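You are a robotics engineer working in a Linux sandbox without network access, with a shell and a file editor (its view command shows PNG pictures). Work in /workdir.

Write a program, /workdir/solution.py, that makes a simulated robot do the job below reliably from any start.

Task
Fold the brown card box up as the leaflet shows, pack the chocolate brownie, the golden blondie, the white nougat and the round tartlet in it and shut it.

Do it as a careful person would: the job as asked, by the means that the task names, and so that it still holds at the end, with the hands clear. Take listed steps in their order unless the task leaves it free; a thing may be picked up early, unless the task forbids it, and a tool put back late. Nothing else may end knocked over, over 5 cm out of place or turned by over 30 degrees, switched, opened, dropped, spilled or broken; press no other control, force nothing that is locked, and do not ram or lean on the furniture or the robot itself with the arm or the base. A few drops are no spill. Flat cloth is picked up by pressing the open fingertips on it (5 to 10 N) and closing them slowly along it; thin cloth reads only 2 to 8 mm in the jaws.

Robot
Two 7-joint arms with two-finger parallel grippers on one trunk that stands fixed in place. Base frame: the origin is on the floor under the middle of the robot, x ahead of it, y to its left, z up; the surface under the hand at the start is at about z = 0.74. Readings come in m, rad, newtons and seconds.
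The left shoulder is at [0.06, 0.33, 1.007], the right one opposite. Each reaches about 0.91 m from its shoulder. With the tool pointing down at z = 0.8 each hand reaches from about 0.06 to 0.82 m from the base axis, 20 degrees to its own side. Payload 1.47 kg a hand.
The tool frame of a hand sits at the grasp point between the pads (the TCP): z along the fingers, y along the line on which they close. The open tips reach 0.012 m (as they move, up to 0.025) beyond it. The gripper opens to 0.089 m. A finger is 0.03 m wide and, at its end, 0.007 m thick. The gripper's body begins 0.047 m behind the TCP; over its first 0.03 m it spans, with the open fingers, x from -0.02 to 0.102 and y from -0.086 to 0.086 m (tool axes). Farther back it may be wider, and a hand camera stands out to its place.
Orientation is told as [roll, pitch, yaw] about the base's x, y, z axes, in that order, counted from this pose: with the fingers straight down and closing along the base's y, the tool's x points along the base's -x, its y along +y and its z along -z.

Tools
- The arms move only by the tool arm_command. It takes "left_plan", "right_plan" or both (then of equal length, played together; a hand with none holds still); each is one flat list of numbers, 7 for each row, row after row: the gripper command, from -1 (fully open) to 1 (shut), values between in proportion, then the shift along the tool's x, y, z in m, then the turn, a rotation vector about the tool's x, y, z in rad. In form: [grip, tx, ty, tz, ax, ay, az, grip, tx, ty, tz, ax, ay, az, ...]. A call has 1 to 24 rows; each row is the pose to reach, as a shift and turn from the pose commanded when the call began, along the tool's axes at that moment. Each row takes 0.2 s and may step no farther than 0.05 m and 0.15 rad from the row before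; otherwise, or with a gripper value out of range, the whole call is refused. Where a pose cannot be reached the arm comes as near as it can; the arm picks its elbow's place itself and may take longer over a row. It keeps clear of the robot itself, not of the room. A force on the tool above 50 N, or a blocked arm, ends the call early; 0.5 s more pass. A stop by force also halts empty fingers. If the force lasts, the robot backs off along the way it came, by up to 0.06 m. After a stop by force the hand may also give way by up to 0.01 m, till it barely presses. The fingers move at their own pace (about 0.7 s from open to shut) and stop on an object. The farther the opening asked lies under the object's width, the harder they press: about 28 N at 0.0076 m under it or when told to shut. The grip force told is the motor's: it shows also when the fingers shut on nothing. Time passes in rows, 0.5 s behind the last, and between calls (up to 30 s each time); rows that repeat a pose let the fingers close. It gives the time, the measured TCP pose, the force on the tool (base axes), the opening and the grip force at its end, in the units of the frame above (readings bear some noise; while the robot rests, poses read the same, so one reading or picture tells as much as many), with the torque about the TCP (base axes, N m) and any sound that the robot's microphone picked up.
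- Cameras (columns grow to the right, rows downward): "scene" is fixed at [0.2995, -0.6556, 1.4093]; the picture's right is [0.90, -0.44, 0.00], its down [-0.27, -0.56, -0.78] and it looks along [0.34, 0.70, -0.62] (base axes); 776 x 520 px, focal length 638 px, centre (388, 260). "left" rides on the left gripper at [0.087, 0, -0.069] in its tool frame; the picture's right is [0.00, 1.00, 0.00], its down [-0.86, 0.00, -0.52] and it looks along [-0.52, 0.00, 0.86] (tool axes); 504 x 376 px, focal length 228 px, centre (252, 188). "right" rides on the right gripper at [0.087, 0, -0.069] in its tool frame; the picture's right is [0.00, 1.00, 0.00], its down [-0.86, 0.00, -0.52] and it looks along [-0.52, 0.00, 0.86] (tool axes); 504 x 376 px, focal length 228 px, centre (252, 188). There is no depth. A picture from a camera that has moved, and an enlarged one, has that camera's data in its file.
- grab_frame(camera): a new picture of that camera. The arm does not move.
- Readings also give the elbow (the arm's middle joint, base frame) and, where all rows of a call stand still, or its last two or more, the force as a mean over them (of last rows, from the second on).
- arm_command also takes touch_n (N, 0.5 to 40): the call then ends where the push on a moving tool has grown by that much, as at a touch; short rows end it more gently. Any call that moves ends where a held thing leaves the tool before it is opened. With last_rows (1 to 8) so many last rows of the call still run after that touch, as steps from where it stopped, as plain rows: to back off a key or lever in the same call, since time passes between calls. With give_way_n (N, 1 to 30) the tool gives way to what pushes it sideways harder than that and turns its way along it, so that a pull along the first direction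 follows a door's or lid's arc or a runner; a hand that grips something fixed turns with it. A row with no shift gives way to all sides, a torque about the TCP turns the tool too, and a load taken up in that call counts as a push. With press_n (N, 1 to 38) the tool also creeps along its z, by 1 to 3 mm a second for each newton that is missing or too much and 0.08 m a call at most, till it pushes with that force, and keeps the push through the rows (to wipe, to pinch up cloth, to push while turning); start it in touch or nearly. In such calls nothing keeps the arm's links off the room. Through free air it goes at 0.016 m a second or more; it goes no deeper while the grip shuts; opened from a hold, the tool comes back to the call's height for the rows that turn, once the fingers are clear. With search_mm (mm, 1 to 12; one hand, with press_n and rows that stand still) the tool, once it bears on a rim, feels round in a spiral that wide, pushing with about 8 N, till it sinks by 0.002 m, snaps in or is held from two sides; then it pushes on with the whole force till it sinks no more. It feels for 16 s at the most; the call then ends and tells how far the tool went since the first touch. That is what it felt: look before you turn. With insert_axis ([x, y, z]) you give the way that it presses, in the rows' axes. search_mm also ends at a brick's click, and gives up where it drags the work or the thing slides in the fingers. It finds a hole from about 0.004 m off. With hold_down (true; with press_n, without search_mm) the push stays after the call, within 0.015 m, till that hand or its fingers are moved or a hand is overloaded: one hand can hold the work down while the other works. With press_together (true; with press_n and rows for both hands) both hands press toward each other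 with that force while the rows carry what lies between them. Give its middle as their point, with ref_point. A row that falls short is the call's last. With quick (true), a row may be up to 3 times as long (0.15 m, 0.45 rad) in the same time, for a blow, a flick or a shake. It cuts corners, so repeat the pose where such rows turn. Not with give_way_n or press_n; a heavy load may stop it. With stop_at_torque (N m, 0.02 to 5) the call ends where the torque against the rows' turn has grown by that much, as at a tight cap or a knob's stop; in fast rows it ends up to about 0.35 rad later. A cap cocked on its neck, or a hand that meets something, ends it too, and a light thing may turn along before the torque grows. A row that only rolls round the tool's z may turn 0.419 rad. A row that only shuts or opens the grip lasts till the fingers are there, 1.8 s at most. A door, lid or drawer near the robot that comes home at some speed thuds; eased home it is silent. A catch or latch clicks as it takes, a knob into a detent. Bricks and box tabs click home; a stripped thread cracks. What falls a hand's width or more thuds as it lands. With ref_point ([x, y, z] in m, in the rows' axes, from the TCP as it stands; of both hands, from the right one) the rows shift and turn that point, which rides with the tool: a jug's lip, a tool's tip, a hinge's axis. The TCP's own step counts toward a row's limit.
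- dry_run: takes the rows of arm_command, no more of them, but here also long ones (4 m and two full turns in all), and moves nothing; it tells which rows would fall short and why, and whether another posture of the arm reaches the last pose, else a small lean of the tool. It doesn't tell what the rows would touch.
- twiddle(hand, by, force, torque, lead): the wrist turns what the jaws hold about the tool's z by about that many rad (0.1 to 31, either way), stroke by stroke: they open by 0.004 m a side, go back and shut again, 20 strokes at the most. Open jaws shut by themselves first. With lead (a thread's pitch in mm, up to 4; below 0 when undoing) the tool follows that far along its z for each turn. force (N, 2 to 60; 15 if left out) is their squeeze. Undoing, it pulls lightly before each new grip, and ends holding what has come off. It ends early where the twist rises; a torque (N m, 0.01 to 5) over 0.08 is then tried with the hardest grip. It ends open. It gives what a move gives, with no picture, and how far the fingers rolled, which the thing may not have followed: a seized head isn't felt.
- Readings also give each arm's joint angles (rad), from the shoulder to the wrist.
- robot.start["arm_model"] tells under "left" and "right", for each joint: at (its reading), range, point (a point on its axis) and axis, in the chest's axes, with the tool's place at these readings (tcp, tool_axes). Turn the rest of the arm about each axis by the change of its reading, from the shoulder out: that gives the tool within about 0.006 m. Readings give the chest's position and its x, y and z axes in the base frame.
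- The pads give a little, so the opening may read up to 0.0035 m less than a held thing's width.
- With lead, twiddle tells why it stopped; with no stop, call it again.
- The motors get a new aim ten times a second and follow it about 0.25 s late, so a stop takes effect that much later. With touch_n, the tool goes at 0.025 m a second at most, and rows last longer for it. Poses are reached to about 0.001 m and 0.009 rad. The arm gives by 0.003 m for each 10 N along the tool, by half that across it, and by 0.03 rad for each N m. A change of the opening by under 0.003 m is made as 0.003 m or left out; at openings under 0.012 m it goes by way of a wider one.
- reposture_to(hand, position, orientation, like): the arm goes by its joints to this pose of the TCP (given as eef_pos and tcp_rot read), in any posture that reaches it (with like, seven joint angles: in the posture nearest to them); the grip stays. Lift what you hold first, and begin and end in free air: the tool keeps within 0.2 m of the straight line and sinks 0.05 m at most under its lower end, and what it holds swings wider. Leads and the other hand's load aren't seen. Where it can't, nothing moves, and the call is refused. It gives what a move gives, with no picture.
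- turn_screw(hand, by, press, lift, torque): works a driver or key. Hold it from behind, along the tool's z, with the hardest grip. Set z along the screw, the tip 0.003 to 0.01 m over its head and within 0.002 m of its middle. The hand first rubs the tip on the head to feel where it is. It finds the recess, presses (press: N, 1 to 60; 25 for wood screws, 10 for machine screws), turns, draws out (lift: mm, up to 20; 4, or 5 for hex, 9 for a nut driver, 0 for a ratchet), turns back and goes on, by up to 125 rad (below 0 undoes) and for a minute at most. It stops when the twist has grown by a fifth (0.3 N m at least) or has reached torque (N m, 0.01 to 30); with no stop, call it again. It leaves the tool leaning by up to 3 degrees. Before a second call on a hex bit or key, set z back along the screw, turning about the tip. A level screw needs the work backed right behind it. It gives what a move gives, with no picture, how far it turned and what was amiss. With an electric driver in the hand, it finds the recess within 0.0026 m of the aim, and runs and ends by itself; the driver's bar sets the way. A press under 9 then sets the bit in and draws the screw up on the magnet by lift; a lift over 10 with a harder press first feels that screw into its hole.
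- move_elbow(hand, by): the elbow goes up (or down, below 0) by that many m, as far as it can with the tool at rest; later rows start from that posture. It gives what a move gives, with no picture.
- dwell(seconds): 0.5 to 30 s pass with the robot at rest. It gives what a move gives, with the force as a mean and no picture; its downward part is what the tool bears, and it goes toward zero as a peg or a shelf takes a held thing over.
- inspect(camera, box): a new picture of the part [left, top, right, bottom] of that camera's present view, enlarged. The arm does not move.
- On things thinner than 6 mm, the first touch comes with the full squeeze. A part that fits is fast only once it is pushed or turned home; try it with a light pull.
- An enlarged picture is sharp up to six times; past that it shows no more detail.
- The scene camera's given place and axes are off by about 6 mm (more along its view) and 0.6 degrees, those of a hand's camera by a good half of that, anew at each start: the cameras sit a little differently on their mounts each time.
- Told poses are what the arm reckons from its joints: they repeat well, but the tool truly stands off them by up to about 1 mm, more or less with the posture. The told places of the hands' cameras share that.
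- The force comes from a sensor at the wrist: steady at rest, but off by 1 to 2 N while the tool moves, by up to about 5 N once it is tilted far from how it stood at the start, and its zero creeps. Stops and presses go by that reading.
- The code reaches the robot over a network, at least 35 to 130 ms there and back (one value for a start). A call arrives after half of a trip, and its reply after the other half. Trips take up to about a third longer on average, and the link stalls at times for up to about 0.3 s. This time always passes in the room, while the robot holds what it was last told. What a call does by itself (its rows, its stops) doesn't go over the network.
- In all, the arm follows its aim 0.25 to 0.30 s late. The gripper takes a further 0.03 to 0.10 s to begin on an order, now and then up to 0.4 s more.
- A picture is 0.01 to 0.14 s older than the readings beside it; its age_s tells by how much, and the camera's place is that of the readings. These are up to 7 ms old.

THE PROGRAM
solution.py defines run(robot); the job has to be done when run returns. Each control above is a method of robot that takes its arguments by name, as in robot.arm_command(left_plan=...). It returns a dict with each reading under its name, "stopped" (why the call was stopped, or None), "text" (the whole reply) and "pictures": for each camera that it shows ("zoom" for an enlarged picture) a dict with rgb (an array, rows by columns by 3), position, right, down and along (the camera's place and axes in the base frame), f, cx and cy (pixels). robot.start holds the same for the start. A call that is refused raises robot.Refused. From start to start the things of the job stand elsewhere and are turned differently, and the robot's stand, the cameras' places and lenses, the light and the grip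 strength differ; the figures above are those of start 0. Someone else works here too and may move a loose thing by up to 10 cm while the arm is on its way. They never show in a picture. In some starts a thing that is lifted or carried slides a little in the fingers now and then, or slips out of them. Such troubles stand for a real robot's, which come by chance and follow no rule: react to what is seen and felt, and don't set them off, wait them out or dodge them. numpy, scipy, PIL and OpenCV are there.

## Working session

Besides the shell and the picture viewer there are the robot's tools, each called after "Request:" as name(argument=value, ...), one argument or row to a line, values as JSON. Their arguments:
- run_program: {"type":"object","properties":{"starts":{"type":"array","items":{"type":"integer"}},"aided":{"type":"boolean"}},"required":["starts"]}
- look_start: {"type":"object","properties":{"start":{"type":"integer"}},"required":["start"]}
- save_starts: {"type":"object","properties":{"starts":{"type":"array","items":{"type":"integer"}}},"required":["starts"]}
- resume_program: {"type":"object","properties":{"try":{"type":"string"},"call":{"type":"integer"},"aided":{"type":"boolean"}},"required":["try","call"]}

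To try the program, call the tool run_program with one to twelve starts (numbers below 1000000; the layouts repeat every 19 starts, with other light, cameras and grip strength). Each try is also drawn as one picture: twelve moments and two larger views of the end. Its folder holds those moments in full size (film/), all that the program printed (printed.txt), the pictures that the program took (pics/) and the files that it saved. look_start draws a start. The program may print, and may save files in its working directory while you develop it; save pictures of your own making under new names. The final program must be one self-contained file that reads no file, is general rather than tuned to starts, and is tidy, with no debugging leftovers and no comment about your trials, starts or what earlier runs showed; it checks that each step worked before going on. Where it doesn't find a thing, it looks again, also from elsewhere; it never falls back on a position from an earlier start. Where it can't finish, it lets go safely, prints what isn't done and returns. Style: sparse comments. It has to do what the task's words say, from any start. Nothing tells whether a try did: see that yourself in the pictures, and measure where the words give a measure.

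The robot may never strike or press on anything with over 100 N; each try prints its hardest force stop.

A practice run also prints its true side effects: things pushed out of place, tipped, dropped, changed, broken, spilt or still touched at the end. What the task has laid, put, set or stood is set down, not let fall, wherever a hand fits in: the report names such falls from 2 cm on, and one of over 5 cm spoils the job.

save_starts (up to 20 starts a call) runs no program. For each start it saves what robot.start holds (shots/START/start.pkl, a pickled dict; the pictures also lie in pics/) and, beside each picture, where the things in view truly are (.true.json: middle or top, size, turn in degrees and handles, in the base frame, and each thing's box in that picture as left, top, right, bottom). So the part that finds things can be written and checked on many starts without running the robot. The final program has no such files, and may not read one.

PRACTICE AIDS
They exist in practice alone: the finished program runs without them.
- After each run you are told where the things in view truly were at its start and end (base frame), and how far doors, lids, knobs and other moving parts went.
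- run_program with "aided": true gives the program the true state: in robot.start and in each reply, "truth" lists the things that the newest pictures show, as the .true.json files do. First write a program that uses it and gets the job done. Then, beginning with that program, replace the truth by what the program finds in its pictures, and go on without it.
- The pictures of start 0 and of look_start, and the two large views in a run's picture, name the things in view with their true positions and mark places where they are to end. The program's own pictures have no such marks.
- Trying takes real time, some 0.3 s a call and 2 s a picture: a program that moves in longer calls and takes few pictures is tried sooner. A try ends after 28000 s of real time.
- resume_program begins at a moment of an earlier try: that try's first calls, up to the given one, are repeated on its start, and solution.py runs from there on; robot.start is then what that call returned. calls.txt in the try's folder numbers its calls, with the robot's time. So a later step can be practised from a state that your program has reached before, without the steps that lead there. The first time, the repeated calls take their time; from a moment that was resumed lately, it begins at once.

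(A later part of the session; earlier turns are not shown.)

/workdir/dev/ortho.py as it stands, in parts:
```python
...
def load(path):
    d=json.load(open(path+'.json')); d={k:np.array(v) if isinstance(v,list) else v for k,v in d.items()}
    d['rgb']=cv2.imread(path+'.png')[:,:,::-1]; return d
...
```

```bash
cd /workdir && ls dev && cat dev/core.py && cat dev/dbg.py
```

```text
core.py
dbg.py
e1.py
e2.py
e3.py
e4.py
e5.py
e6.py
e7.py
e8.py
e9.py
fake.py
last.sh
lib0.py
lib1.py
mk.sh
mont.py
ortho.py
p.sh
r1.py
r2.py
r3.py
r4.py
r5.py
s0.py
s1.py
s2.py
scan.py
import math

import cv2
import numpy as np
from scipy.spatial.transform import Rotation as Rot

DOWN = np.diag([-1.0, 1.0, -1.0])
OPEN = 0.0888
SHOULDER = {'left': (0.06, 0.33), 'right': (0.06, -0.33)}
HANDS = ('left', 'right')
X, Y, Z = np.eye(3)


def vec(*a):
    return np.array(a, float)


def unit(a):
    return a / np.linalg.norm(a)


def sin(deg):
    return math.sin(math.radians(deg))


def cos(deg):
    return math.cos(math.radians(deg))


def rot(axis, deg):
    return Rot.from_rotvec(unit(np.asarray(axis, float)) * math.radians(deg)).as_matrix()


def wrap(deg, about=0.0):
    return (deg - about + 180) % 360 - 180 + about


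def heading(v):
    return math.degrees(math.atan2(v[1], v[0]))


def tip_reach(w):
    return float(np.interp(w, [0, 0.02, 0.04, 0.05, 0.06, 0.075, OPEN],
                           [0.0245, 0.0252, 0.0245, 0.0232, 0.0215, 0.0178, 0.0130]))


def lean_to(direction, deg):
    """The turn that tips the hand's back from the vertical toward a level direction."""
    return rot(np.cross(Z, direction), deg)


def upright(camera):
    """Tool axes with the fingers down and the camera toward a heading."""
    return rot(Z, camera + 180) @ DOWN


def split(R):
    """A tool orientation as (lean as a rotation vector, heading of the camera)."""
    axis = np.cross(Z, -R[:, 2])
    n = np.linalg.norm(axis)
    lean = axis / n * math.atan2(n, -R[2, 2]) if n > 1e-9 else np.zeros(3)
    return lean, heading(Rot.from_rotvec(-lean).apply(R[:, 0]))


class Frame:
    def __init__(self, origin, yaw):
        self.o, self.yaw, self.R = np.array(origin, float), yaw, rot(Z, yaw)

    def at(self, *p):
        return self.o + self.R @ np.ravel(p)

    def local(self, p):
        return (np.asarray(p) - self.o) @ self.R

    def pose(self, tip, R, w, pad=None):
        """The hand pose that puts the middle of the tips, or the pad edge of the finger toward `pad`, at `tip`."""
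        p = np.asarray(tip, float) - R[:, 2] * tip_reach(w)
        if pad is not None:
            p = p - R[:, 1] * math.copysign(w / 2, R[:, 1] @ pad)
        return self.at(p), self.R @ R, w


class Rig:
    """Both arms, driven by lists of (position, axes, opening) in the base frame."""

    def __init__(self, robot):
        self.robot, self.last = robot, robot.start
        self.cmd = {h: [*self.pose(h), self.width(h) if self.width(h) > 0.004 else 0.0] for h in HANDS}

    def pose(self, h):
        return np.array(self.last[h + '_eef_pos']), Rot.from_euler('xyz', self.last[h + '_tcp_rot']).as_matrix() @ DOWN

    def force(self, h):
        return np.array(self.last[h + '_ft_force'])

    def width(self, h):
        return self.last[h + '_grip_width']

    def rows(self, h, way, step, turn):
        p, R, w = self.cmd[h]
        out = []
        for q, S, v in way:
            q, S, v = p if q is None else q, R if S is None else S, w if v is None else v
            rv = Rot.from_matrix(R.T @ S).as_rotvec()
            n = max(1, math.ceil(np.linalg.norm(q - p) / step - 1e-6), math.ceil(np.linalg.norm(rv) / turn - 1e-6))
            for t in np.arange(1, n + 1) / n:
                out.append((p + (q - p) * t, R @ Rot.from_rotvec(rv * t).as_matrix(), w + (v - w) * t))
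            p, R, w = q, S, v
        return out

    def plan(self, h, rows):
        p, R, _ = self.cmd[h]
        return [float(x) for q, S, w in rows
                for x in (np.clip(1 - 2 * w / OPEN, -1, 1), *(R.T @ (q - p)), *Rot.from_matrix(R.T @ S).as_rotvec())]

    def nearest(self, h, rows):
        p, R = self.pose(h)
        best = None
        for a, b in zip(rows, rows[1:]):
            rv = Rot.from_matrix(a[1].T @ b[1]).as_rotvec()
            d = np.r_[b[0] - a[0], 0.05 * rv]
            e = np.r_[p - a[0], 0.05 * Rot.from_matrix(a[1].T @ R).as_rotvec()]
            t = float(np.clip(e @ d / max(d @ d, 1e-12), 0, 1))
            miss = np.linalg.norm(e - t * d)
            if best is None or miss < best[0]:
                best = miss, [a[0] + t * d[:3], a[1] @ Rot.from_rotvec(t * rv).as_matrix(), a[2] + t * (b[2] - a[2])]
        return best[1]

    def go(self, ways, step=0.04, turn=0.14, **options):
        """Play the ways of one or both hands; gives the reason of an early stop, or None."""
        plans = {h: self.rows(h, way, step, turn) for h, way in ways.items()}
        n = max(map(len, plans.values()))
        for rows in plans.values():
            rows += [rows[-1]] * (n - len(rows))
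        size = 24 if all(np.trace(self.cmd[h][1].T @ r[1]) > -0.7 for h in plans for r in plans[h]) else 18
        for i in range(0, n, size):
            part = {h: rows[i:i + size] for h, rows in plans.items()}
            self.last = self.robot.arm_command(**{h + '_plan': self.plan(h, r) for h, r in part.items()}, **options)
            why = self.last['stopped']
            for h, rows in part.items():
                was = self.cmd[h]
                self.cmd[h] = self.nearest(h, [was] + rows) if why else list(rows[-1])
                p, R = self.pose(h)
                if 'press_n' in options:
                    axis = was[1] @ options['insert_axis']
                    self.cmd[h][0] = self.cmd[h][0] + axis * ((p - self.cmd[h][0]) @ axis + 0.0003 * options['press_n'])
                elif (why and 'measured one' in why) or h + ' hand out of reach' in self.last['text']:
                    self.cmd[h][:2] = p, R
            if why:
                return why
        return None

    def move(self, h, *way, **options):
        return self.go({h: way}, **options)

    def shift(self, h, d, **options):
        return self.move(h, (self.cmd[h][0] + d, None, None), **options)

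    def swing(self, h, goal):
        """A straight way to a pose, rolling the way round that the wrist has room for."""
        p, R, w = self.cmd[h]
        q, S, v = goal
        (lean0, turn0), (lean1, turn1) = split(R), split(S)
        roll = math.degrees(self.last[h + '_joint angles'][6]) * (1 if h == 'left' else -1)
        turn0 = wrap(turn0, heading(p[:2] - SHOULDER[h]) + roll)
        turn1 = wrap(turn1, heading(q[:2] - SHOULDER[h]))
        n = max(1, math.ceil(abs(turn1 - turn0) / 40))
        return [(p + (q - p) * t, Rot.from_rotvec(lean0 + (lean1 - lean0) * t).as_matrix() @ upright(turn0 + (turn1 - turn0) * t),
                 w + (v - w) * t) for t in np.arange(1, n + 1) / n]

    def travel(self, **goals):
        why = self.go({h: self.swing(h, goal) + [(None, None, None)] for h, goal in goals.items()})
        for h in goals:
            self.sync(h)
        return why

    def sync(self, h):
        self.cmd[h][:2] = self.pose(h)

    def give(self, h, force):
        """How far the command has to lead the hand for it to push with `force`."""
        r = self.cmd[h][0] - (*SHOULDER[h], 1.007)
        along = r * (r @ force) / (r @ r)
        return 0.00035 * along + 0.0021 * (r @ r) * (force - along)

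    def bear(self, h, force, zero, within=2.0):
        """With the hand in touch, bring its push to `force`; gives the push reached."""
        for _ in range(6):
            missing = force - (zero - self.force(h))
            if np.linalg.norm(missing) < within:
                break
            self.shift(h, 0.9 * self.give(h, missing), step=0.006)
        return zero - self.force(h)

    def axis(self, h, d):
        return (self.cmd[h][1].T @ unit(d)).tolist()

    def reposture(self, h, p, R):
        like = [-0.5, 0.5, 0.8, 1.6, -0.4, 1.3, 0.0]
        self.last = self.robot.reposture_to(hand=h, position=list(map(float, p)), like=like,
                                            orientation=Rot.from_matrix(R @ DOWN).as_euler('xyz').tolist())
        self.cmd[h][:2] = self.pose(h)

np.set_printoptions(precision=4, suppress=True, linewidth=200)
SEEN = {}
def truth(r):
    T = {t['name'].replace('brown card box ', ''): t for t in r.get('truth', [])}
    SEEN.update(T)
    return T
def true_box(g):
    truth(g.last); b = SEEN['brown card box']
    return Frame((b['centre'][0], b['centre'][1], 0.74), b['yaw'])
def locate(g, B):
    T = true_box(g); B.o, B.yaw, B.R = T.o, T.yaw, T.R
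def moved(b):
    k = (tuple(b.get('centre', ())), b.get('yaw'), b.get('tilt'))
    if not b or SEEN.get('was') == k: return ''
    SEEN['was'] = k
    return f" box{list(k[0])} {k[1]} {k[2]}"
ANG = {}
def state(g):
    T = truth(g.last); b = T.get('brown card box', {}); out = []
    for k, v in sorted(T.items()):
        if 'now' in v and abs(v['now'] - ANG.get(k, 0)) > 1.5:
            ANG[k] = v['now']; out.append(f"{''.join(w[0] for w in k.split()) if ' ' in k else k}={v['now']:.0f}")
    return ' '.join(out) + moved(b)
def mark(g, tag):
    ANG.clear(); print('MARK', tag, 't=%.1f' % g.last['clock'], state(g))
def say(g, tag, B=None, pic=None):
    if pic: 
        r = g.robot.grab_frame(camera=pic); g.last = {**g.last, 'truth': r.get('truth', [])}
    R = B.R if B else np.eye(3)
    s = f"{tag}: {state(g)}"
    for h in HANDS:
        F = g.force(h) @ R; e = (g.pose(h)[0] - g.cmd[h][0]) @ R * 1000
        if (np.abs(F).max() > 1.5 or np.abs(e).max() > 1.5) and (F[2] < 20 or tag == 'held'): s += f" |{h[0]} F{np.round(F).astype(int)} e{np.round(e).astype(int)} w{g.width(h)*1000:.0f}"
    for h in HANDS:
        q = np.array(g.last[h + '_joint angles']); lo = np.array([-3.05, -2.02, -3.05, -0.05, -3.05, -1.66, -3.05]); hi = np.array([3.05, 2.06, 3.05, 3.16, 3.05, 3.1, 3.05])
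        if min((q - lo).min(), (hi - q).min()) < 0.15: s += f" LIM{h[0]}{np.round(q, 1)}"
    print(s, (g.last['stopped'] or '')[:50])
def snap(g, B, at=(0, 0, 0.03), half=130):
    c = g.robot.start['pictures']['scene'] if 'scene' in g.robot.start.get('pictures', {}) else None
    if c is None:
        c = SEEN.get('cam') or g.robot.grab_frame(camera='scene')['pictures']['scene']; SEEN['cam'] = c
    d = B.at(*at) - c['position']; z = d @ c['along']
    u, v = c['cx'] + c['f'] * (d @ c['right']) / z, c['cy'] + c['f'] * (d @ c['down']) / z
    H, W = c['rgb'].shape[:2]; hw, hh = half, half * 2 // 3
    u, v = min(max(u, hw), W - hw), min(max(v, hh), H - hh)
    g.robot.inspect(camera='scene', box=[int(u - hw), int(v - hh), int(u + hw), int(v + hh)])

_go = Rig.go
def go_checked(self, ways, **k):
    why = _go(self, ways, **k)
    t = self.last.get('text', '')
    SEEN['n'] = SEEN.get('n', 0) + 1
    b = truth(self.last).get('brown card box')
    if b:
        now = np.r_[b['centre'][:2], b['yaw'] * 0.0015]
        if np.linalg.norm(now - SEEN.get('pos', now)) > 0.003: print('   MOVED in go', SEEN['n'], list(ways), b['centre'], b['yaw'])
        SEEN['pos'] = now
    if 'short' in t or 'reach' in t: print('   SHORT:', [l for l in t.split(chr(10)) if 'short' in l or 'reach' in l][0][:200])
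    if why and 'touch_n' not in k: print('   STOP:', why[:100])
    for l in t.split(chr(10)):
        if 'click' in l or 'thud' in l or 'crack' in l: print('   SOUND:', l[:100])
    return why
Rig.go = go_checked
def closeup(g, h, p, half=40):
    c = g.robot.grab_frame(camera=h)['pictures'][h]
    d = p - c['position']; z = d @ c['along']
    u, v = c['cx'] + c['f'] * (d @ c['right']) / z, c['cy'] + c['f'] * (d @ c['down']) / z
    g.robot.inspect(camera=h, box=[int(u - half), int(v - half * 2 // 3), int(u + half), int(v + half * 2 // 3)])
```

```bash
cd /workdir && cat dev/s0.py dev/s1.py dev/s2.py dev/r1.py dev/r5.py
```

```text
LID_SPOTS = [(0, 0.285), (-0.1, 0.2), (0.1, 0.2), (-0.06, 0.14), (0.06, 0.14), (-0.06, 0.245), (0.06, 0.245)]
FLAT_SPOTS = LID_SPOTS + [(x, y) for x in (-0.11, 0, 0.11) for y in (-0.055, 0.055)] + [(-0.06, -0.15), (0.06, -0.15)]
TRAY_SPOTS = LID_SPOTS + [(0, 0)]


def reaching(h, p, roll=0.0):
    """Tool axes for a fingertip at p: leaning toward the shoulder as far as the reach needs."""
    d = np.asarray(p[:2]) - SHOULDER[h]
    tilt = float(np.interp(np.linalg.norm(d), [0.55, 0.8], [0, 27]))
    side = Y if h == 'left' else -Y
    return lean_to(vec(*-d, 0), tilt) @ lean_to(side, 8) @ upright(heading(d) + roll)


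def between(A, B, t, about=(0, 0, 0)):
    yaw = A.yaw + (B.yaw - A.yaw) * t
    return Frame(A.at(about) * (1 - t) + B.at(about) * t - rot(Z, yaw) @ about, yaw)


def pick_spots(frames, spots, edge):
    best = None
    for a in spots:
        for b in spots:
            P, Q = (np.array([F.at(*s, 0)[:2] for F in frames]) for s in (a, b))
            far = [np.linalg.norm(p - SHOULDER[h], axis=1) for h, p in zip(HANDS, (P, Q))]
            apart, beside = math.dist(a, b), (P - Q)[:, 1].min()
            if apart < 0.16 or beside < 0 or np.max(far) > 0.8 or np.min(far) < 0.32 or min(P[:, 0].min(), Q[:, 0].min()) < edge + 0.03:
                continue
            score = min(apart, 0.3) + min(beside, 0.15) - 2 * max(0, np.max(far) - 0.7)
            if best is None or score > best[0]:
                best = score, a, b
    return best and best[1:]


def drag(g, B, goal, spots, edge, about):
    """Slide the blank with a fingertip of each hand pressed on it, as far toward `goal` as one stroke goes."""
    for share in (1, 0.7, 0.5, 0.35, 0.2):
        pair = abs(goal.yaw - B.yaw) * share < 100 and pick_spots([between(B, goal, t, about) for t in np.linspace(0, share, 6)], spots, edge)
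        if pair:
            break
    else:
        return False
    print('drag', share, pair)
    turn = (goal.yaw - B.yaw) * share
    def pose(h, s, t, z):
        p = between(B, goal, t * share, about).at(*s, z)
        R = reaching(h, p, turn * (t - 0.5) * 0.5)
        return p - R[:, 2] * tip_reach(0), R, 0
    spot = dict(zip(HANDS, pair))
    g.travel(**{h: pose(h, s, 0, 0.1) for h, s in spot.items()})
    g.go({h: [pose(h, s, 0, 0.014)] for h, s in spot.items()})
    zero = {h: g.force(h) for h in HANDS}
    g.go({h: [pose(h, s, 0, 0.003)] for h, s in spot.items()}, step=0.004)
    for h in HANDS:
        g.bear(h, -8 * Z, zero[h])
    say(g, 'press')
    lead = {h: g.cmd[h][0] - pose(h, s, 0, 0)[0] for h, s in spot.items()}
    n = max(3, math.ceil(max(abs(turn) / 4, np.linalg.norm(goal.at(about) - B.at(about)) * share / 0.012)))
    g.go({h: [(p + lead[h], R, w) for p, R, w in (pose(h, s, t, 0) for t in np.arange(1, n + 1) / n)] for h, s in spot.items()})
    say(g, 'dragged'); E = between(B, goal, share, about); print('   wanted', E.o, E.yaw)
    g.go({h: [(g.pose(h)[0] + Z * 0.004, None, None), (g.pose(h)[0] + Z * 0.1, None, None)] for h in HANDS})
    return True


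def bring(g, B, middle, yaw, spots, edge, about):
    for _ in range(6):
        goal = Frame(vec(*middle, 0.74) - rot(Z, yaw) @ about, yaw)
        if abs(yaw - B.yaw) < 5 and np.linalg.norm(goal.at(about) - B.at(about)) < 0.015:
            return True
        was = B.yaw
        if not drag(g, B, goal, spots, edge, about):
            return False
        locate(g, B)
        B.yaw = wrap(B.yaw, (was + yaw) / 2)


# The blank, in the frame of its base: x to the right, y toward the lid.
HALF_X, HALF_Y, WALL, CARD = 0.0865, 0.0765, 0.045, 0.003
EAR_Y = {-1: -0.0745, 1: 0.076}
HAND_OF = {-1: 'left', 1: 'right'}
STAY = (None, None, None)


def hold(g, B, h, x, y, R, force=(0, 0, -15)):
    g.move(h, B.pose((x, y, 0.010), R, 0))
    zero = g.force(h)
    g.move(h, B.pose((x, y, 0.002), R, 0), step=0.004)
    g.bear(h, B.R @ force, zero)
    locate(g, B)


def crease_in(g):
    """Card keeps more of a fold that is held for a while."""
    g.last = g.robot.dwell(seconds=6)


def let_go(g, h, rise=0.09):
    p = g.pose(h)[0]
    g.move(h, (p + Z * 0.002, None, None), (vec(p[0], p[1], 0.74 + rise), None, None), step=0.015)


def holding(side):
    return -side * 0.035, 0.0, lean_to(-side * X, 20) @ upright(90 + 90 * side)


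class Crease:
    """A hinge on the table and the hand that works on the panel beyond it."""

    def __init__(self, g, B, h, point, out, length, camera):
        self.g, self.B, self.h, self.point, self.out, self.length, self.camera = g, B, h, point, out, length, camera

    def pad(self, u, z, tilt, w=0.035):
        return self.B.pose(self.point + self.out * u + Z * z, lean_to(self.out, tilt) @ upright(self.camera), w, self.out)

    def face(self, a, r, tilt, w=0.04, gap=0.0):
        off = CARD / 2 + gap
        return self.pad(r * cos(a) + off * sin(a), CARD / 2 + r * sin(a) - off * cos(a), tilt, w)

    def ready(self, z):
        return self.pad(self.length + 0.008, z, 5, 0.07)

    def lift(self, top, push, spring):
        """Press a pad against the flat panel's edge and carry the edge up by friction."""
        g, h, L, out = self.g, self.h, self.length, self.B.R @ self.out
        g.move(h, self.ready(0.007))
        zero = g.force(h)
        g.move(h, self.ready(-0.001), step=0.004)
        g.bear(h, -3 * Z, zero, 1.5)
        g.shift(h, -0.012 * out, step=0.004)
        first = -push * out - 3 * Z
        g.bear(h, first, zero, 1.5); say(g, 'pre', self.B)
        p, R, w = g.cmd[h]
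        way = []
        for a in (0.5, 1, 2, *np.arange(4, top + 1, 3)):
            force = -push * (cos(a) * out + sin(a) * Z) + spring * min(1, a / 12) * (cos(a) * Z - sin(a) * out)
            way.append((p + L * ((cos(a) - 1) * out + sin(a) * Z) + g.give(h, force - first), R, w))
        g.move(h, *way, step=0.02); say(g, 'lift', self.B)
        g.move(h, self.ready(L * sin(top)), step=0.01)


def raise_side(g, B, side):
    h, other = HAND_OF[side], HAND_OF[-side]
    x, y, R = holding(side)
    c = Crease(g, B, h, vec(side * HALF_X, 0, 0), side * X, WALL, 90)
    g.travel(**{other: B.pose((x, y, 0.09), R, 0), h: c.ready(0.08)})
    hold(g, B, other, x, y, R, (side * 6, 0, -32))
    c.lift(44, 18, 4.4)
    g.move(h, c.pad(WALL + 0.012, 0.005, 25, 0.04))
    g.move(h, c.pad(0.03, 0.010, 25, 0.04), c.face(60, 0.028, 25), step=0.006)
    g.move(h, *[c.face(a, 0.03, 20) for a in np.linspace(70, 152, 8)], step=0.008); say(g, 'end', B)
    crease_in(g)
    g.move(h, *[c.face(a, 0.03, 20) for a in (110, 90, 70, 50)], c.pad(0.035, 0.075, 20, 0.05))


def fold_ear(g, B, side, end, tight):
    h, s = HAND_OF[side], 85
    up, inward = vec(side * cos(s), 0, sin(s)), vec(-side * sin(s), 0, cos(s))
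    back = lean_to(-Y, 10 if end > 0 else 0) @ upright(90)
    hinge = vec(side * HALF_X, EAR_Y[end], CARD / 2)
    def outer(n, t, z=0.009):
        return B.pose(hinge + (-side * n, end * t, z), lean_to(side * X, 10) @ back, 0.04, side * X)
    def inner(n, t, w, height=0.026):
        return B.pose(hinge + end * t * Y + up * height + inward * n, lean_to(side * X, 90 - s) @ back, w, inward)
    clear = 0.068 if end < 0 else 0.058
    g.move(h, outer(-0.022, 0.042, 0.085), outer(-0.022, 0.042), step=0.02)
    g.move(h, outer(0.015, 0.038), outer(0.036, 0.021), STAY, STAY, step=0.008)
    g.move(h, outer(0.015, clear, 0.015), inner(0.022, clear, 0.05), step=0.015)
    g.move(h, inner(0.026, 0.005, 0.05), inner(0.026, -0.032, 0.04), inner(tight - CARD / 2, -0.032, tight), STAY, step=0.008); say(g, 'ear d', B)
    crease_in(g)
    g.move(h, inner(0.03, -0.03, 0.032), inner(0.03, 0.02, 0.032), inner(0.022, 0.04, 0.04), inner(0.015, 0.04, 0.04, 0.085), step=0.012)


def tray(g, B):
    raise_side(g, B, 1)
    let_go(g, 'left')
    raise_side(g, B, -1)
    g.shift('right', g.give('right', Z * 18 + B.R @ X * 6), step=0.01)
    fold_ear(g, B, -1, -1, 0.03)
    fold_ear(g, B, -1, 1, 0.019)
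    let_go(g, 'right')
    x, y, R = holding(1)
    g.travel(left=B.pose((x, y, 0.09), R, 0), right=B.pose((0.14, 0, 0.09), upright(90), 0.04))
    hold(g, B, 'left', x, y, R)
    fold_ear(g, B, 1, -1, 0.03)
    fold_ear(g, B, 1, 1, 0.019)
    let_go(g, 'left')


FLAP = 0.0965


def front_finger(B, y, z, tilt, w):
    """The pad edge of the left hand's finger nearer the lid, at a place measured from the front crease."""
    return B.pose((-0.035, y - HALF_Y, z), lean_to(-Y, tilt) @ lean_to(-X, 8) @ upright(180), w, Y)


def raise_front(g, B):
    h = 'left'
    edge = Crease(g, B, h, vec(0, -HALF_Y - 0.048, 0), -Y, FLAP - 0.048, 180)
    R = lean_to(X + Y * 0.5, 22) @ upright(0)
    g.travel(left=edge.ready(0.08))
    g.travel(right=B.pose((0.005, 0.045, 0.09), R, 0))
    hold(g, B, 'right', 0.005, 0.045, R, (0, -6, -32))
    edge.lift(55, 18, 4.4)
    c = Crease(g, B, h, vec(-0.035, -HALF_Y, 0), -Y, FLAP, 180)
    g.move(h, c.pad(FLAP + 0.014, 0.005, 25, 0.04)); say(g, 'under', B)
    g.move(h, c.pad(0.080, 0.009, 25, 0.04), step=0.006)
    g.move(h, *[c.pad(0.076 * cos(a), 0.076 * sin(a), 25, 0.03) for a in range(15, 105, 8)], step=0.012); say(g, 'up', B)
    g.move(h, *[c.pad(-0.003 + 0.034 * cos(a), 0.053 + 0.034 * sin(a), 25, 0.025) for a in (135, 150, 165, 180)], step=0.006); say(g, 'over', B)


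def roll_front(g, B):
    h = 'left'
    g.move(h, front_finger(B, 0.040, 0.056, 15, 0.003), STAY, STAY, front_finger(B, 0.039, 0.055, -3, 0.003))
    g.move(h, *[front_finger(B, 0.038, 0.054, -6, w) for w in np.linspace(0.01, 0.066, 8)], STAY)
    g.move(h, front_finger(B, 0.038, 0.052, 25, 0.066), front_finger(B, 0.037, 0.050, 30, 0.044), step=0.003); say(g, 'straddle', B)
    let_go(g, 'right')
    for y, z in ((0.036, 0.042), (0.034, 0.035), (0.030, 0.028), (0.023, 0.022), (0.014, 0.018), (0.007, 0.014), (0.0, 0.01)):
        d = vec(y + 0.002, max(0, z - 0.026))
        for _ in range(2):
            if not g.move(h, front_finger(B, y, z, heading(d), np.linalg.norm(d)), STAY, step=0.006): break
        say(g, y, B)
    locate(g, B)
    R = lean_to(X, 15) @ upright(0)
    g.travel(right=B.pose((0.045, 0.004 - HALF_Y, 0.09), R, 0))
    g.move('right', B.pose((0.045, 0.004 - HALF_Y, 0.056), R, 0)); mark(g, 'ready')
    for i in range(9):
        g.shift('right', -0.003 * Z + g.give('right', -4 * Z) * (1, 1, 0), step=0.002); say(g, 'press', B); print(g.force('right'))
        if g.force('right')[2] > 38: break
    snap(g, B, (0, -0.06, 0.04), 100)
    let_go(g, 'right', 0.12)
    g.move(h, (None, None, 0.035), STAY, STAY)
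    g.shift(h, Z * 0.1); say(g, 'free', B)
    snap(g, B, (0, -0.06, 0.04), 100)


def run(robot):
    g = Rig(robot)
    B = true_box(g)
    for h, y in (('left', 0.25), ('right', -0.3)):
        g.reposture(h, (0.45, y, 0.98), upright(0))
    tray(g, B)
    say(g, 'tray', B)
    raise_front(g, B)
    roll_front(g, B)


def run(robot):
    g = Rig(robot)
    g.last = {**g.last, 'truth': robot.grab_frame(camera='scene')['truth']}
    B = true_box(g)
    about = vec(0, 0.11, 0)
    print(bring(g, B, (0.57, -0.21), -190, TRAY_SPOTS, 0.35, about))
    print(bring(g, B, (0.58, -0.17), -275, TRAY_SPOTS, 0.35, about))
    mark(g, 'turned')
```

View /workdir/start0/pics/000_scene.png

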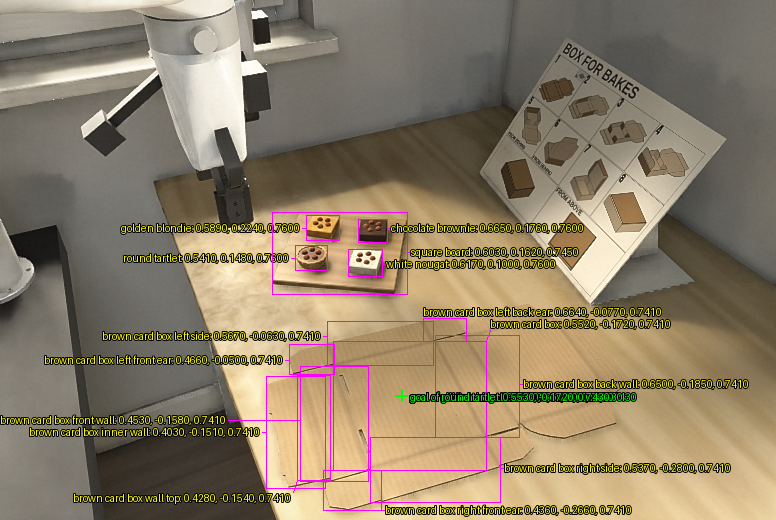

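```bash
cd /workdir && ls runs | tail -8 && ls runs/034_start0 runs/034_start0/pics runs/034_start0/film && cat dev/fake.py dev/scan.py dev/mk.sh dev/p.sh dev/mont.py; ls view; python3 - <<'E'
import json
d=json.load(open('shots/0/pics/000_scene.true.json'))
print(json.dumps(d)[:5000])
E
```

```text
028_start0
029_start0
030_start0
031_start0
032_start0
033_start0
034_start0
035_start0
runs/034_start0:
calls.txt
film
film.png
pics
printed.txt
solution.py

runs/034_start0/film:
00_174s.png
01_176s.png
02_176s.png
03_185s.png
04_196s.png
05_206s.png
06_206s.png
07_219s.png
08_232s.png
09_241s.png
10_241s.png
11_246s.png

runs/034_start0/pics:
099_scene.json
099_scene.png
149_scene.json
149_scene.png
150_zoom.json
150_zoom.png
154_zoom.json
154_zoom.png
"""kinematic stand-in: python3 dev/fake.py start [x y yaw] -> runs solution.run, reports reach + hand clearance"""
import sys, pickle, json, importlib.util, inspect, numpy as np
from scipy.spatial.transform import Rotation as Rot
from scipy.spatial import cKDTree
DOWN = np.diag([-1.0, 1.0, -1.0])
def tip(w): return float(np.interp(w, [0, 0.02, 0.04, 0.05, 0.06, 0.075, 0.0888], [0.0245, 0.0252, 0.0245, 0.0232, 0.0215, 0.0178, 0.0130]))
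def boxpts(x0, x1, y0, y1, z0, z1, d=0.006):
    g = [np.linspace(a, b, max(2, int(abs(b - a) / d) + 1)) for a, b in ((x0, x1), (y0, y1), (z0, z1))]
    P = np.stack(np.meshgrid(*g, indexing='ij'), -1); m = np.ones(P.shape[:3], bool); m[1:-1, 1:-1, 1:-1] = False
    return P[m]
def cyl(r, z0, z1):
    a = np.linspace(0, 2 * np.pi, 36, endpoint=False)
    return np.array([(r * np.cos(t), r * np.sin(t), z) for t in a for z in np.arange(z0, z1, 0.008)])
FIX = np.vstack([boxpts(-.022, .022, -.051, .051, -.1, -.047), boxpts(-.056, -.032, -.025, .025, -.12, -.08), boxpts(.075, .108, -.022, .022, -.1, -.06),
                 boxpts(.03, .08, -.012, .012, -.15, -.09), cyl(.046, -.29, -.085)])
def hand(w):
    t = tip(w); out = [FIX]
    for s in (-1, 1):
        out.append(boxpts(-.016, .016, s * w / 2, s * (w / 2 + .006), t - .039, t, .004))
        for u in np.linspace(0, 1, 10): out.append(boxpts(-.016 + .006 * u, .016 - .006 * u, s * (w / 2 + .005 + .033 * u), s * (w / 2 + .006 + .033 * u), t - .046 * u - .001, t - .046 * u))
        out.append(boxpts(-.016, .016, s * w / 2, s * (w / 2 + .041), t - .07, t - .046))
    return np.vstack(out)
class Arm:
    def __init__(s, m, chest):
        s.at = np.array(m['at']); s.rng = np.array(m['range']); s.pt = np.array(m['point']) + chest; s.ax = np.array(m['axis']); s.ax /= np.linalg.norm(s.ax, axis=1)[:, None]
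        s.tcp = np.array(m['tcp']) + chest; s.R = Rot.from_matrix(np.array(m['tool_axes']).T).as_matrix(); s.q = s.at.copy()
    def fk(s, q):
        R, t = np.eye(3), np.zeros(3); P, A = [], []
        for i in range(7):
            P.append(R @ s.pt[i] + t); A.append(R @ s.ax[i])
            Ri = Rot.from_rotvec(s.ax[i] * (q[i] - s.at[i])).as_matrix()
            t = t + R @ (s.pt[i] - Ri @ s.pt[i]); R = R @ Ri
        return R @ s.tcp + t, R @ s.R, np.array(P), np.array(A)
    def ik(s, p, R, n=40):
        q = s.q.copy(); mid = s.rng.mean(1); half = (s.rng[:, 1] - s.rng[:, 0]) / 2
        for it in range(n):
            p1, R1, P, A = s.fk(q)
            e = np.r_[p - p1, 0.3 * Rot.from_matrix(R @ R1.T).as_rotvec()]
            if it > 3 and np.linalg.norm(e) < 2e-4: break
            J = np.vstack([np.cross(A, p1 - P).T, 0.3 * A.T])
            Ji = J.T @ np.linalg.inv(J @ J.T + 1e-4 * np.eye(6))
            u = (q - mid) / half
            dq = Ji @ e + (np.eye(7) - Ji @ J) @ (-0.6 * u ** 5) * (it < 20)
            q = np.clip(q + dq * min(1, 0.3 / np.abs(dq).max()), s.rng[:, 0], s.rng[:, 1])
        s.q = q
        return np.linalg.norm(e)
    def links(s):
        P = s.fk(s.q)[2]
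        return np.vstack([np.linspace(P[3], P[4], 14), np.linspace(P[4], P[6], 5)])
class Fake:
    class Refused(Exception): pass
    def __init__(s, start, box=None):
        s.start = pickle.load(open(f'/workdir/shots/{start}/start.pkl', 'rb'))
        s.truth = json.load(open(f'/workdir/shots/{start}/pics/000_scene.true.json'))['things']
        if box:
            for t in s.truth:
                if t['name'] == 'brown card box': t['centre'] = [box[0], box[1], 0.741]; t['yaw'] = box[2]
        s.start['truth'] = s.truth; s.r = dict(s.start); s.rows = 0; s.calls = 0
        s.arm = {h: Arm(s.start['arm_model'][h], np.array(s.start['chest position'])) for h in ('left', 'right')}
        s.cmd = {h: [np.array(s.r[h + '_eef_pos']), Rot.from_euler('xyz', s.r[h + '_tcp_rot']).as_matrix() @ DOWN, 0.0888] for h in s.arm}
    def arm_command(s, left_plan=None, right_plan=None, **kw):
        plans = {h: np.reshape(p, (-1, 7)) for h, p in (('left', left_plan), ('right', right_plan)) if p}
        base = {h: list(s.cmd[h]) for h in plans}; worst = {}; gap = 9; arm = 9; low = 9; lim = {}
        n = len(next(iter(plans.values()))); s.rows += n + 2.5; s.calls += 1
        for k in range(n):
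            for h, P in plans.items():
                p, R, _ = base[h]; s.cmd[h] = [p + R @ P[k, 1:4], R @ Rot.from_rotvec(P[k, 4:]).as_matrix(), (1 - P[k, 0]) / 2 * 0.0888]
                a = s.arm[h]; worst[h] = max(worst.get(h, 0), a.ik(*s.cmd[h][:2]))
                for j in np.nonzero(np.minimum(a.q - a.rng[:, 0], a.rng[:, 1] - a.q) < 0.1)[0]: lim[h[0] + str(j + 1)] = 1
            if k % 2 == 0 or k == n - 1:
                C = {h: hand(c[2]) @ c[1].T + c[0] for h, c in s.cmd.items()}
                if np.linalg.norm(s.cmd['left'][0] - s.cmd['right'][0]) < 0.45:
                    gap = min(gap, cKDTree(C['left']).query(C['right'], distance_upper_bound=0.03)[0].min())
                    L = {h: a.links() for h, a in s.arm.items()}
                    arm = min(arm, cKDTree(L['left']).query(L['right'])[0].min() - 0.1, cKDTree(L['left']).query(C['right'][::5])[0].min() - 0.05, cKDTree(L['right']).query(C['left'][::5])[0].min() - 0.05)
                low = min(low, min(C[h][:len(FIX), 2].min() for h in plans) - 0.74)
        msg = [f'REACH {h} {e*1000:.0f}mm' for h, e in worst.items() if e > 0.001] + [f'GAP {gap*1000:.0f}'] * bool(gap < 0.015) + [f'ARM {arm*1000:.0f}'] * bool(arm < 0.01) + [f'LOW {low*1000:.0f}'] * bool(low < 0.02) + [f'LIM {list(lim)}'] * bool(lim)
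        if msg:
            st = [f'{f.function}:{f.lineno}' for f in inspect.stack() if f.filename.endswith('solution.py') and f.function not in ('go', 'move', 'shift', 'go_checked', 'travel')]
            print('   !!', '<'.join(st[:3]), *msg)
        s.r = dict(s.r, stopped=None, clock=s.rows * 0.2)
        for h, (p, R, w) in s.cmd.items():
            s.r[h + '_eef_pos'] = p; s.r[h + '_tcp_rot'] = Rot.from_matrix(R @ DOWN).as_euler('xyz'); s.r[h + '_grip_width'] = w; s.r[h + '_joint angles'] = s.arm[h].q
        return s.r
    def reposture_to(s, hand, position, orientation, like):
        a = s.arm[hand]; a.q = np.array(like, float); s.cmd[hand][:2] = np.array(position), Rot.from_euler('xyz', orientation).as_matrix() @ DOWN
        a.ik(*s.cmd[hand][:2], n=200); s.rows += 20
        return s.arm_command(**{hand + '_plan': [1 - 2 * s.cmd[hand][2] / 0.0888, 0, 0, 0, 0, 0, 0]})
    def grab_frame(s, camera): return s.r
    def inspect(s, camera, box): return s.r
    def dwell(s, seconds): return s.r
if __name__ == '__main__':
    spec = importlib.util.spec_from_file_location('solution', '/workdir/solution.py'); m = importlib.util.module_from_spec(spec); spec.loader.exec_module(m)
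    m.say = lambda *a, **k: None; m.Rig.bear = lambda self, h, force, *a, **k: force
    r = Fake(int(sys.argv[1]), [float(x) for x in sys.argv[2:5]] or None); m.run(r); print('time', round(r.rows * 0.2), 'calls', r.calls)
import sys; sys.path.insert(0,'/workdir/dev')
from fake import *
import importlib.util
spec = importlib.util.spec_from_file_location('core', '/workdir/dev/core.py'); m = importlib.util.module_from_spec(spec); spec.loader.exec_module(m)
r = Fake(0)
def ok(h, tip, out, cam):
    a = r.arm[h]; worst = 9
    a.q = np.array([-0.5, 0.5, 0.8, 1.6, -0.4, 1.3, 0.0]); a.ik(np.array([.45, .25 if h=='left' else -.3, .98]), m.upright(0), 100)
    o = np.array([m.cos(out), m.sin(out), 0]); sh = m.heading(np.array(tip) - m.SHOULDER[h]); cam = m.wrap(cam, sh)
    p0 = np.array([.45, .25 if h=='left' else -.3, .98])
    for t in np.linspace(0, 1, 8):
        a.ik(p0 + (np.array([*tip, .85]) - p0) * t, m.upright(cam * t), 15)
    for lean, u, z in ((5, 0.008-0.035, 0), (5, -0.025-0.035, 0), (25, 0.012-0.018, 0.012), (20, -0.065-0.018, 0.02)):
        R = m.lean_to(o, lean) @ m.upright(cam); p = np.array([*tip, .74 + z]) + o * u - R[:, 2] * 0.023
        if a.ik(p, R, 40) > 0.001: return '.'
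        worst = min(worst, np.minimum(a.q - a.rng[:, 0], a.rng[:, 1] - a.q).min())
    return 'o' if worst < 0.15 else '#'
xs = np.arange(0.26, 0.80, 0.03)
for h, out, cam in eval(sys.argv[1]):
    print(h, 'out', out, 'cam', cam, 'x', xs[0], '..', xs[-1].round(2), 'step .03')
    for y in eval(sys.argv[2]): print('  y %5.2f' % y, ''.join(ok(h, (x, y), out, cam) for x in xs))
#!/bin/bash
cd /workdir; cat "$@" > solution.py; python3 -m py_compile solution.py
#!/bin/bash
# print head of the last run's printed.txt (the part that the tool reply cuts)
f=$(/workdir/dev/last.sh)/printed.txt; n=$(wc -c < $f); head -c $((n>1800 ? n-1800 : 0)) $f | cut -c1-${1:-200}
import sys,glob,cv2,numpy as np
fs=sys.argv[3:]; n=int(sys.argv[1]); W=int(sys.argv[2])
ims=[]
for f in fs:
    im=cv2.imread(f); im=cv2.resize(im,(W,W*2//3),interpolation=cv2.INTER_AREA)
    cv2.putText(im,f.split('/')[-1][:-4],(4,14),0,0.5,(0,0,255),1); ims.append(im)
while len(ims)%n: ims.append(np.zeros_like(ims[0]))
cv2.imwrite('/workdir/view/o.png',np.vstack([np.hstack(ims[i:i+n]) for i in range(0,len(ims),n)]))
all0.png
all1.png
o.png
{"time_s": 0.0, "things": [{"name": "brown card box", "centre": [0.552, -0.172, 0.741], "size": [0.173, 0.153, 0.003], "yaw": -98.0, "tilt": 0, "foot_top_z": [0.74, 0.743], "box": [333, 341, 486, 470]}, {"name": "chocolate brownie", "centre": [0.665, 0.176, 0.76], "size": [0.048, 0.048, 0.02], "yaw": 151.0, "tilt": 0, "foot_top_z": [0.75, 0.77], "box": [358, 219, 387, 242]}, {"name": "brown card box inside", "top": [0.553, -0.172, 0.743], "size": [0.146, 0.116], "yaw": -98.0}, {"name": "golden blondie", "centre": [0.589, 0.224, 0.76], "size": [0.048, 0.048, 0.02], "yaw": 141.0, "tilt": 0, "foot_top_z": [0.75, 0.77], "box": [306, 215, 339, 240]}, {"name": "white nougat", "centre": [0.617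, 0.1, 0.76], "size": [0.048, 0.048, 0.02], "yaw": 144.0, "tilt": 0, "foot_top_z": [0.75, 0.77], "box": [348, 249, 382, 276]}, {"name": "round tartlet", "centre": [0.541, 0.148, 0.76], "size": [0.052, 0.052, 0.02], "yaw": 147.0, "tilt": 0, "foot_top_z": [0.75, 0.77], "box": [295, 245, 327, 270]}, {"name": "square board", "centre": [0.603, 0.162, 0.745], "size": [0.2, 0.2, 0.01], "yaw": 147.0, "tilt": 0, "foot_top_z": [0.74, 0.75], "box": [272, 212, 407, 294]}, {"name": "brown card box inner wall", "centre": [0.403, -0.151, 0.741], "handles": [[0.389, -0.149, 0.741]], "moves": "turns", "axis": [0.14, 0.99, 0.0], "pivot": [0.425, -0.154, 0.741], "now": 0.0, "shut_open": [90.0, 0.0], "box": [266, 376, 325, 488]}, {"name": "brown card box wall top", "centre": [0.428, -0.154, 0.741], "moves": "turns", "axis": [0.14, 0.99, 0.0], "pivot": [0.431, -0.155, 0.741], "now": -0.0, "shut_open": [90.0, 0.0], "box": [297, 375, 330, 480]}, {"name": "brown card box left front ear", "centre": [0.466, -0.05, 0.741], "handles": [[0.443, -0.056, 0.741]], "moves": "turns", "axis": [0.14, 0.99, 0.0], "pivot": [0.494, -0.053, 0.741], "now": -0.0, "shut_open": [90.0, 0.0], "box": [289, 344, 334, 374]}, {"name": "brown card box front wall", "centre": [0.453, -0.158, 0.741], "moves": "turns", "axis": [0.14, 0.99, 0.0], "pivot": [0.476, -0.161, 0.741], "now": -0.0, "shut_open": [90.0, 0.0], "box": [300, 366, 368, 481]}, {"name": "brown card box right front ear", "centre": [0.436, -0.266, 0.741], "handles": [[0.415, -0.258, 0.741]], "moves": "turns", "axis": [0.14, 0.99, 0.0], "pivot": [0.464, -0.27, 0.741], "now": -0.0, "shut_open": [90.0, 0.0], "box": [323, 470, 381, 510]}, {"name": "brown card box left side", "centre": [0.567, -0.063, 0.741], "moves": "turns", "axis": [0.99, -0.14, 0.0], "pivot":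 [0.564, -0.086, 0.741], "now": 0.0, "shut_open": [90.0, 0.0], "box": [327, 321, 433, 365]}, {"name": "brown card box right side", "centre": [0.537, -0.28, 0.741], "moves": "turns", "axis": [-0.99, 0.14, 0.0], "pivot": [0.54, -0.257, 0.741], "now": 0.0, "shut_open": [90.0, 0.0], "box": [370, 437, 500, 502]}, {"name": "brown card box left back ear", "centre": [0.664, -0.077, 0.741], "handles": [[0.682, -0.089, 0.741]], "moves": "turns", "axis": [-0.14, -0.99, 0.0], "pivot": [0.639, -0.073, 0.741], "now": 0.0, "shut_open": [90.0, 0.0], "box": [423, 318, 466, 341]}, {"name": "brown card box back wall", "centre": [0.65, -0.185, 0.741], "moves": "turns", "axis": [-0.14, -0.99, 0.0], "pivot": [0.628, -0.182, 0.741], "now": -0.0, "shut_open": [90.0, 0.0], "box": [435, 335, 519, 437]}]}
```

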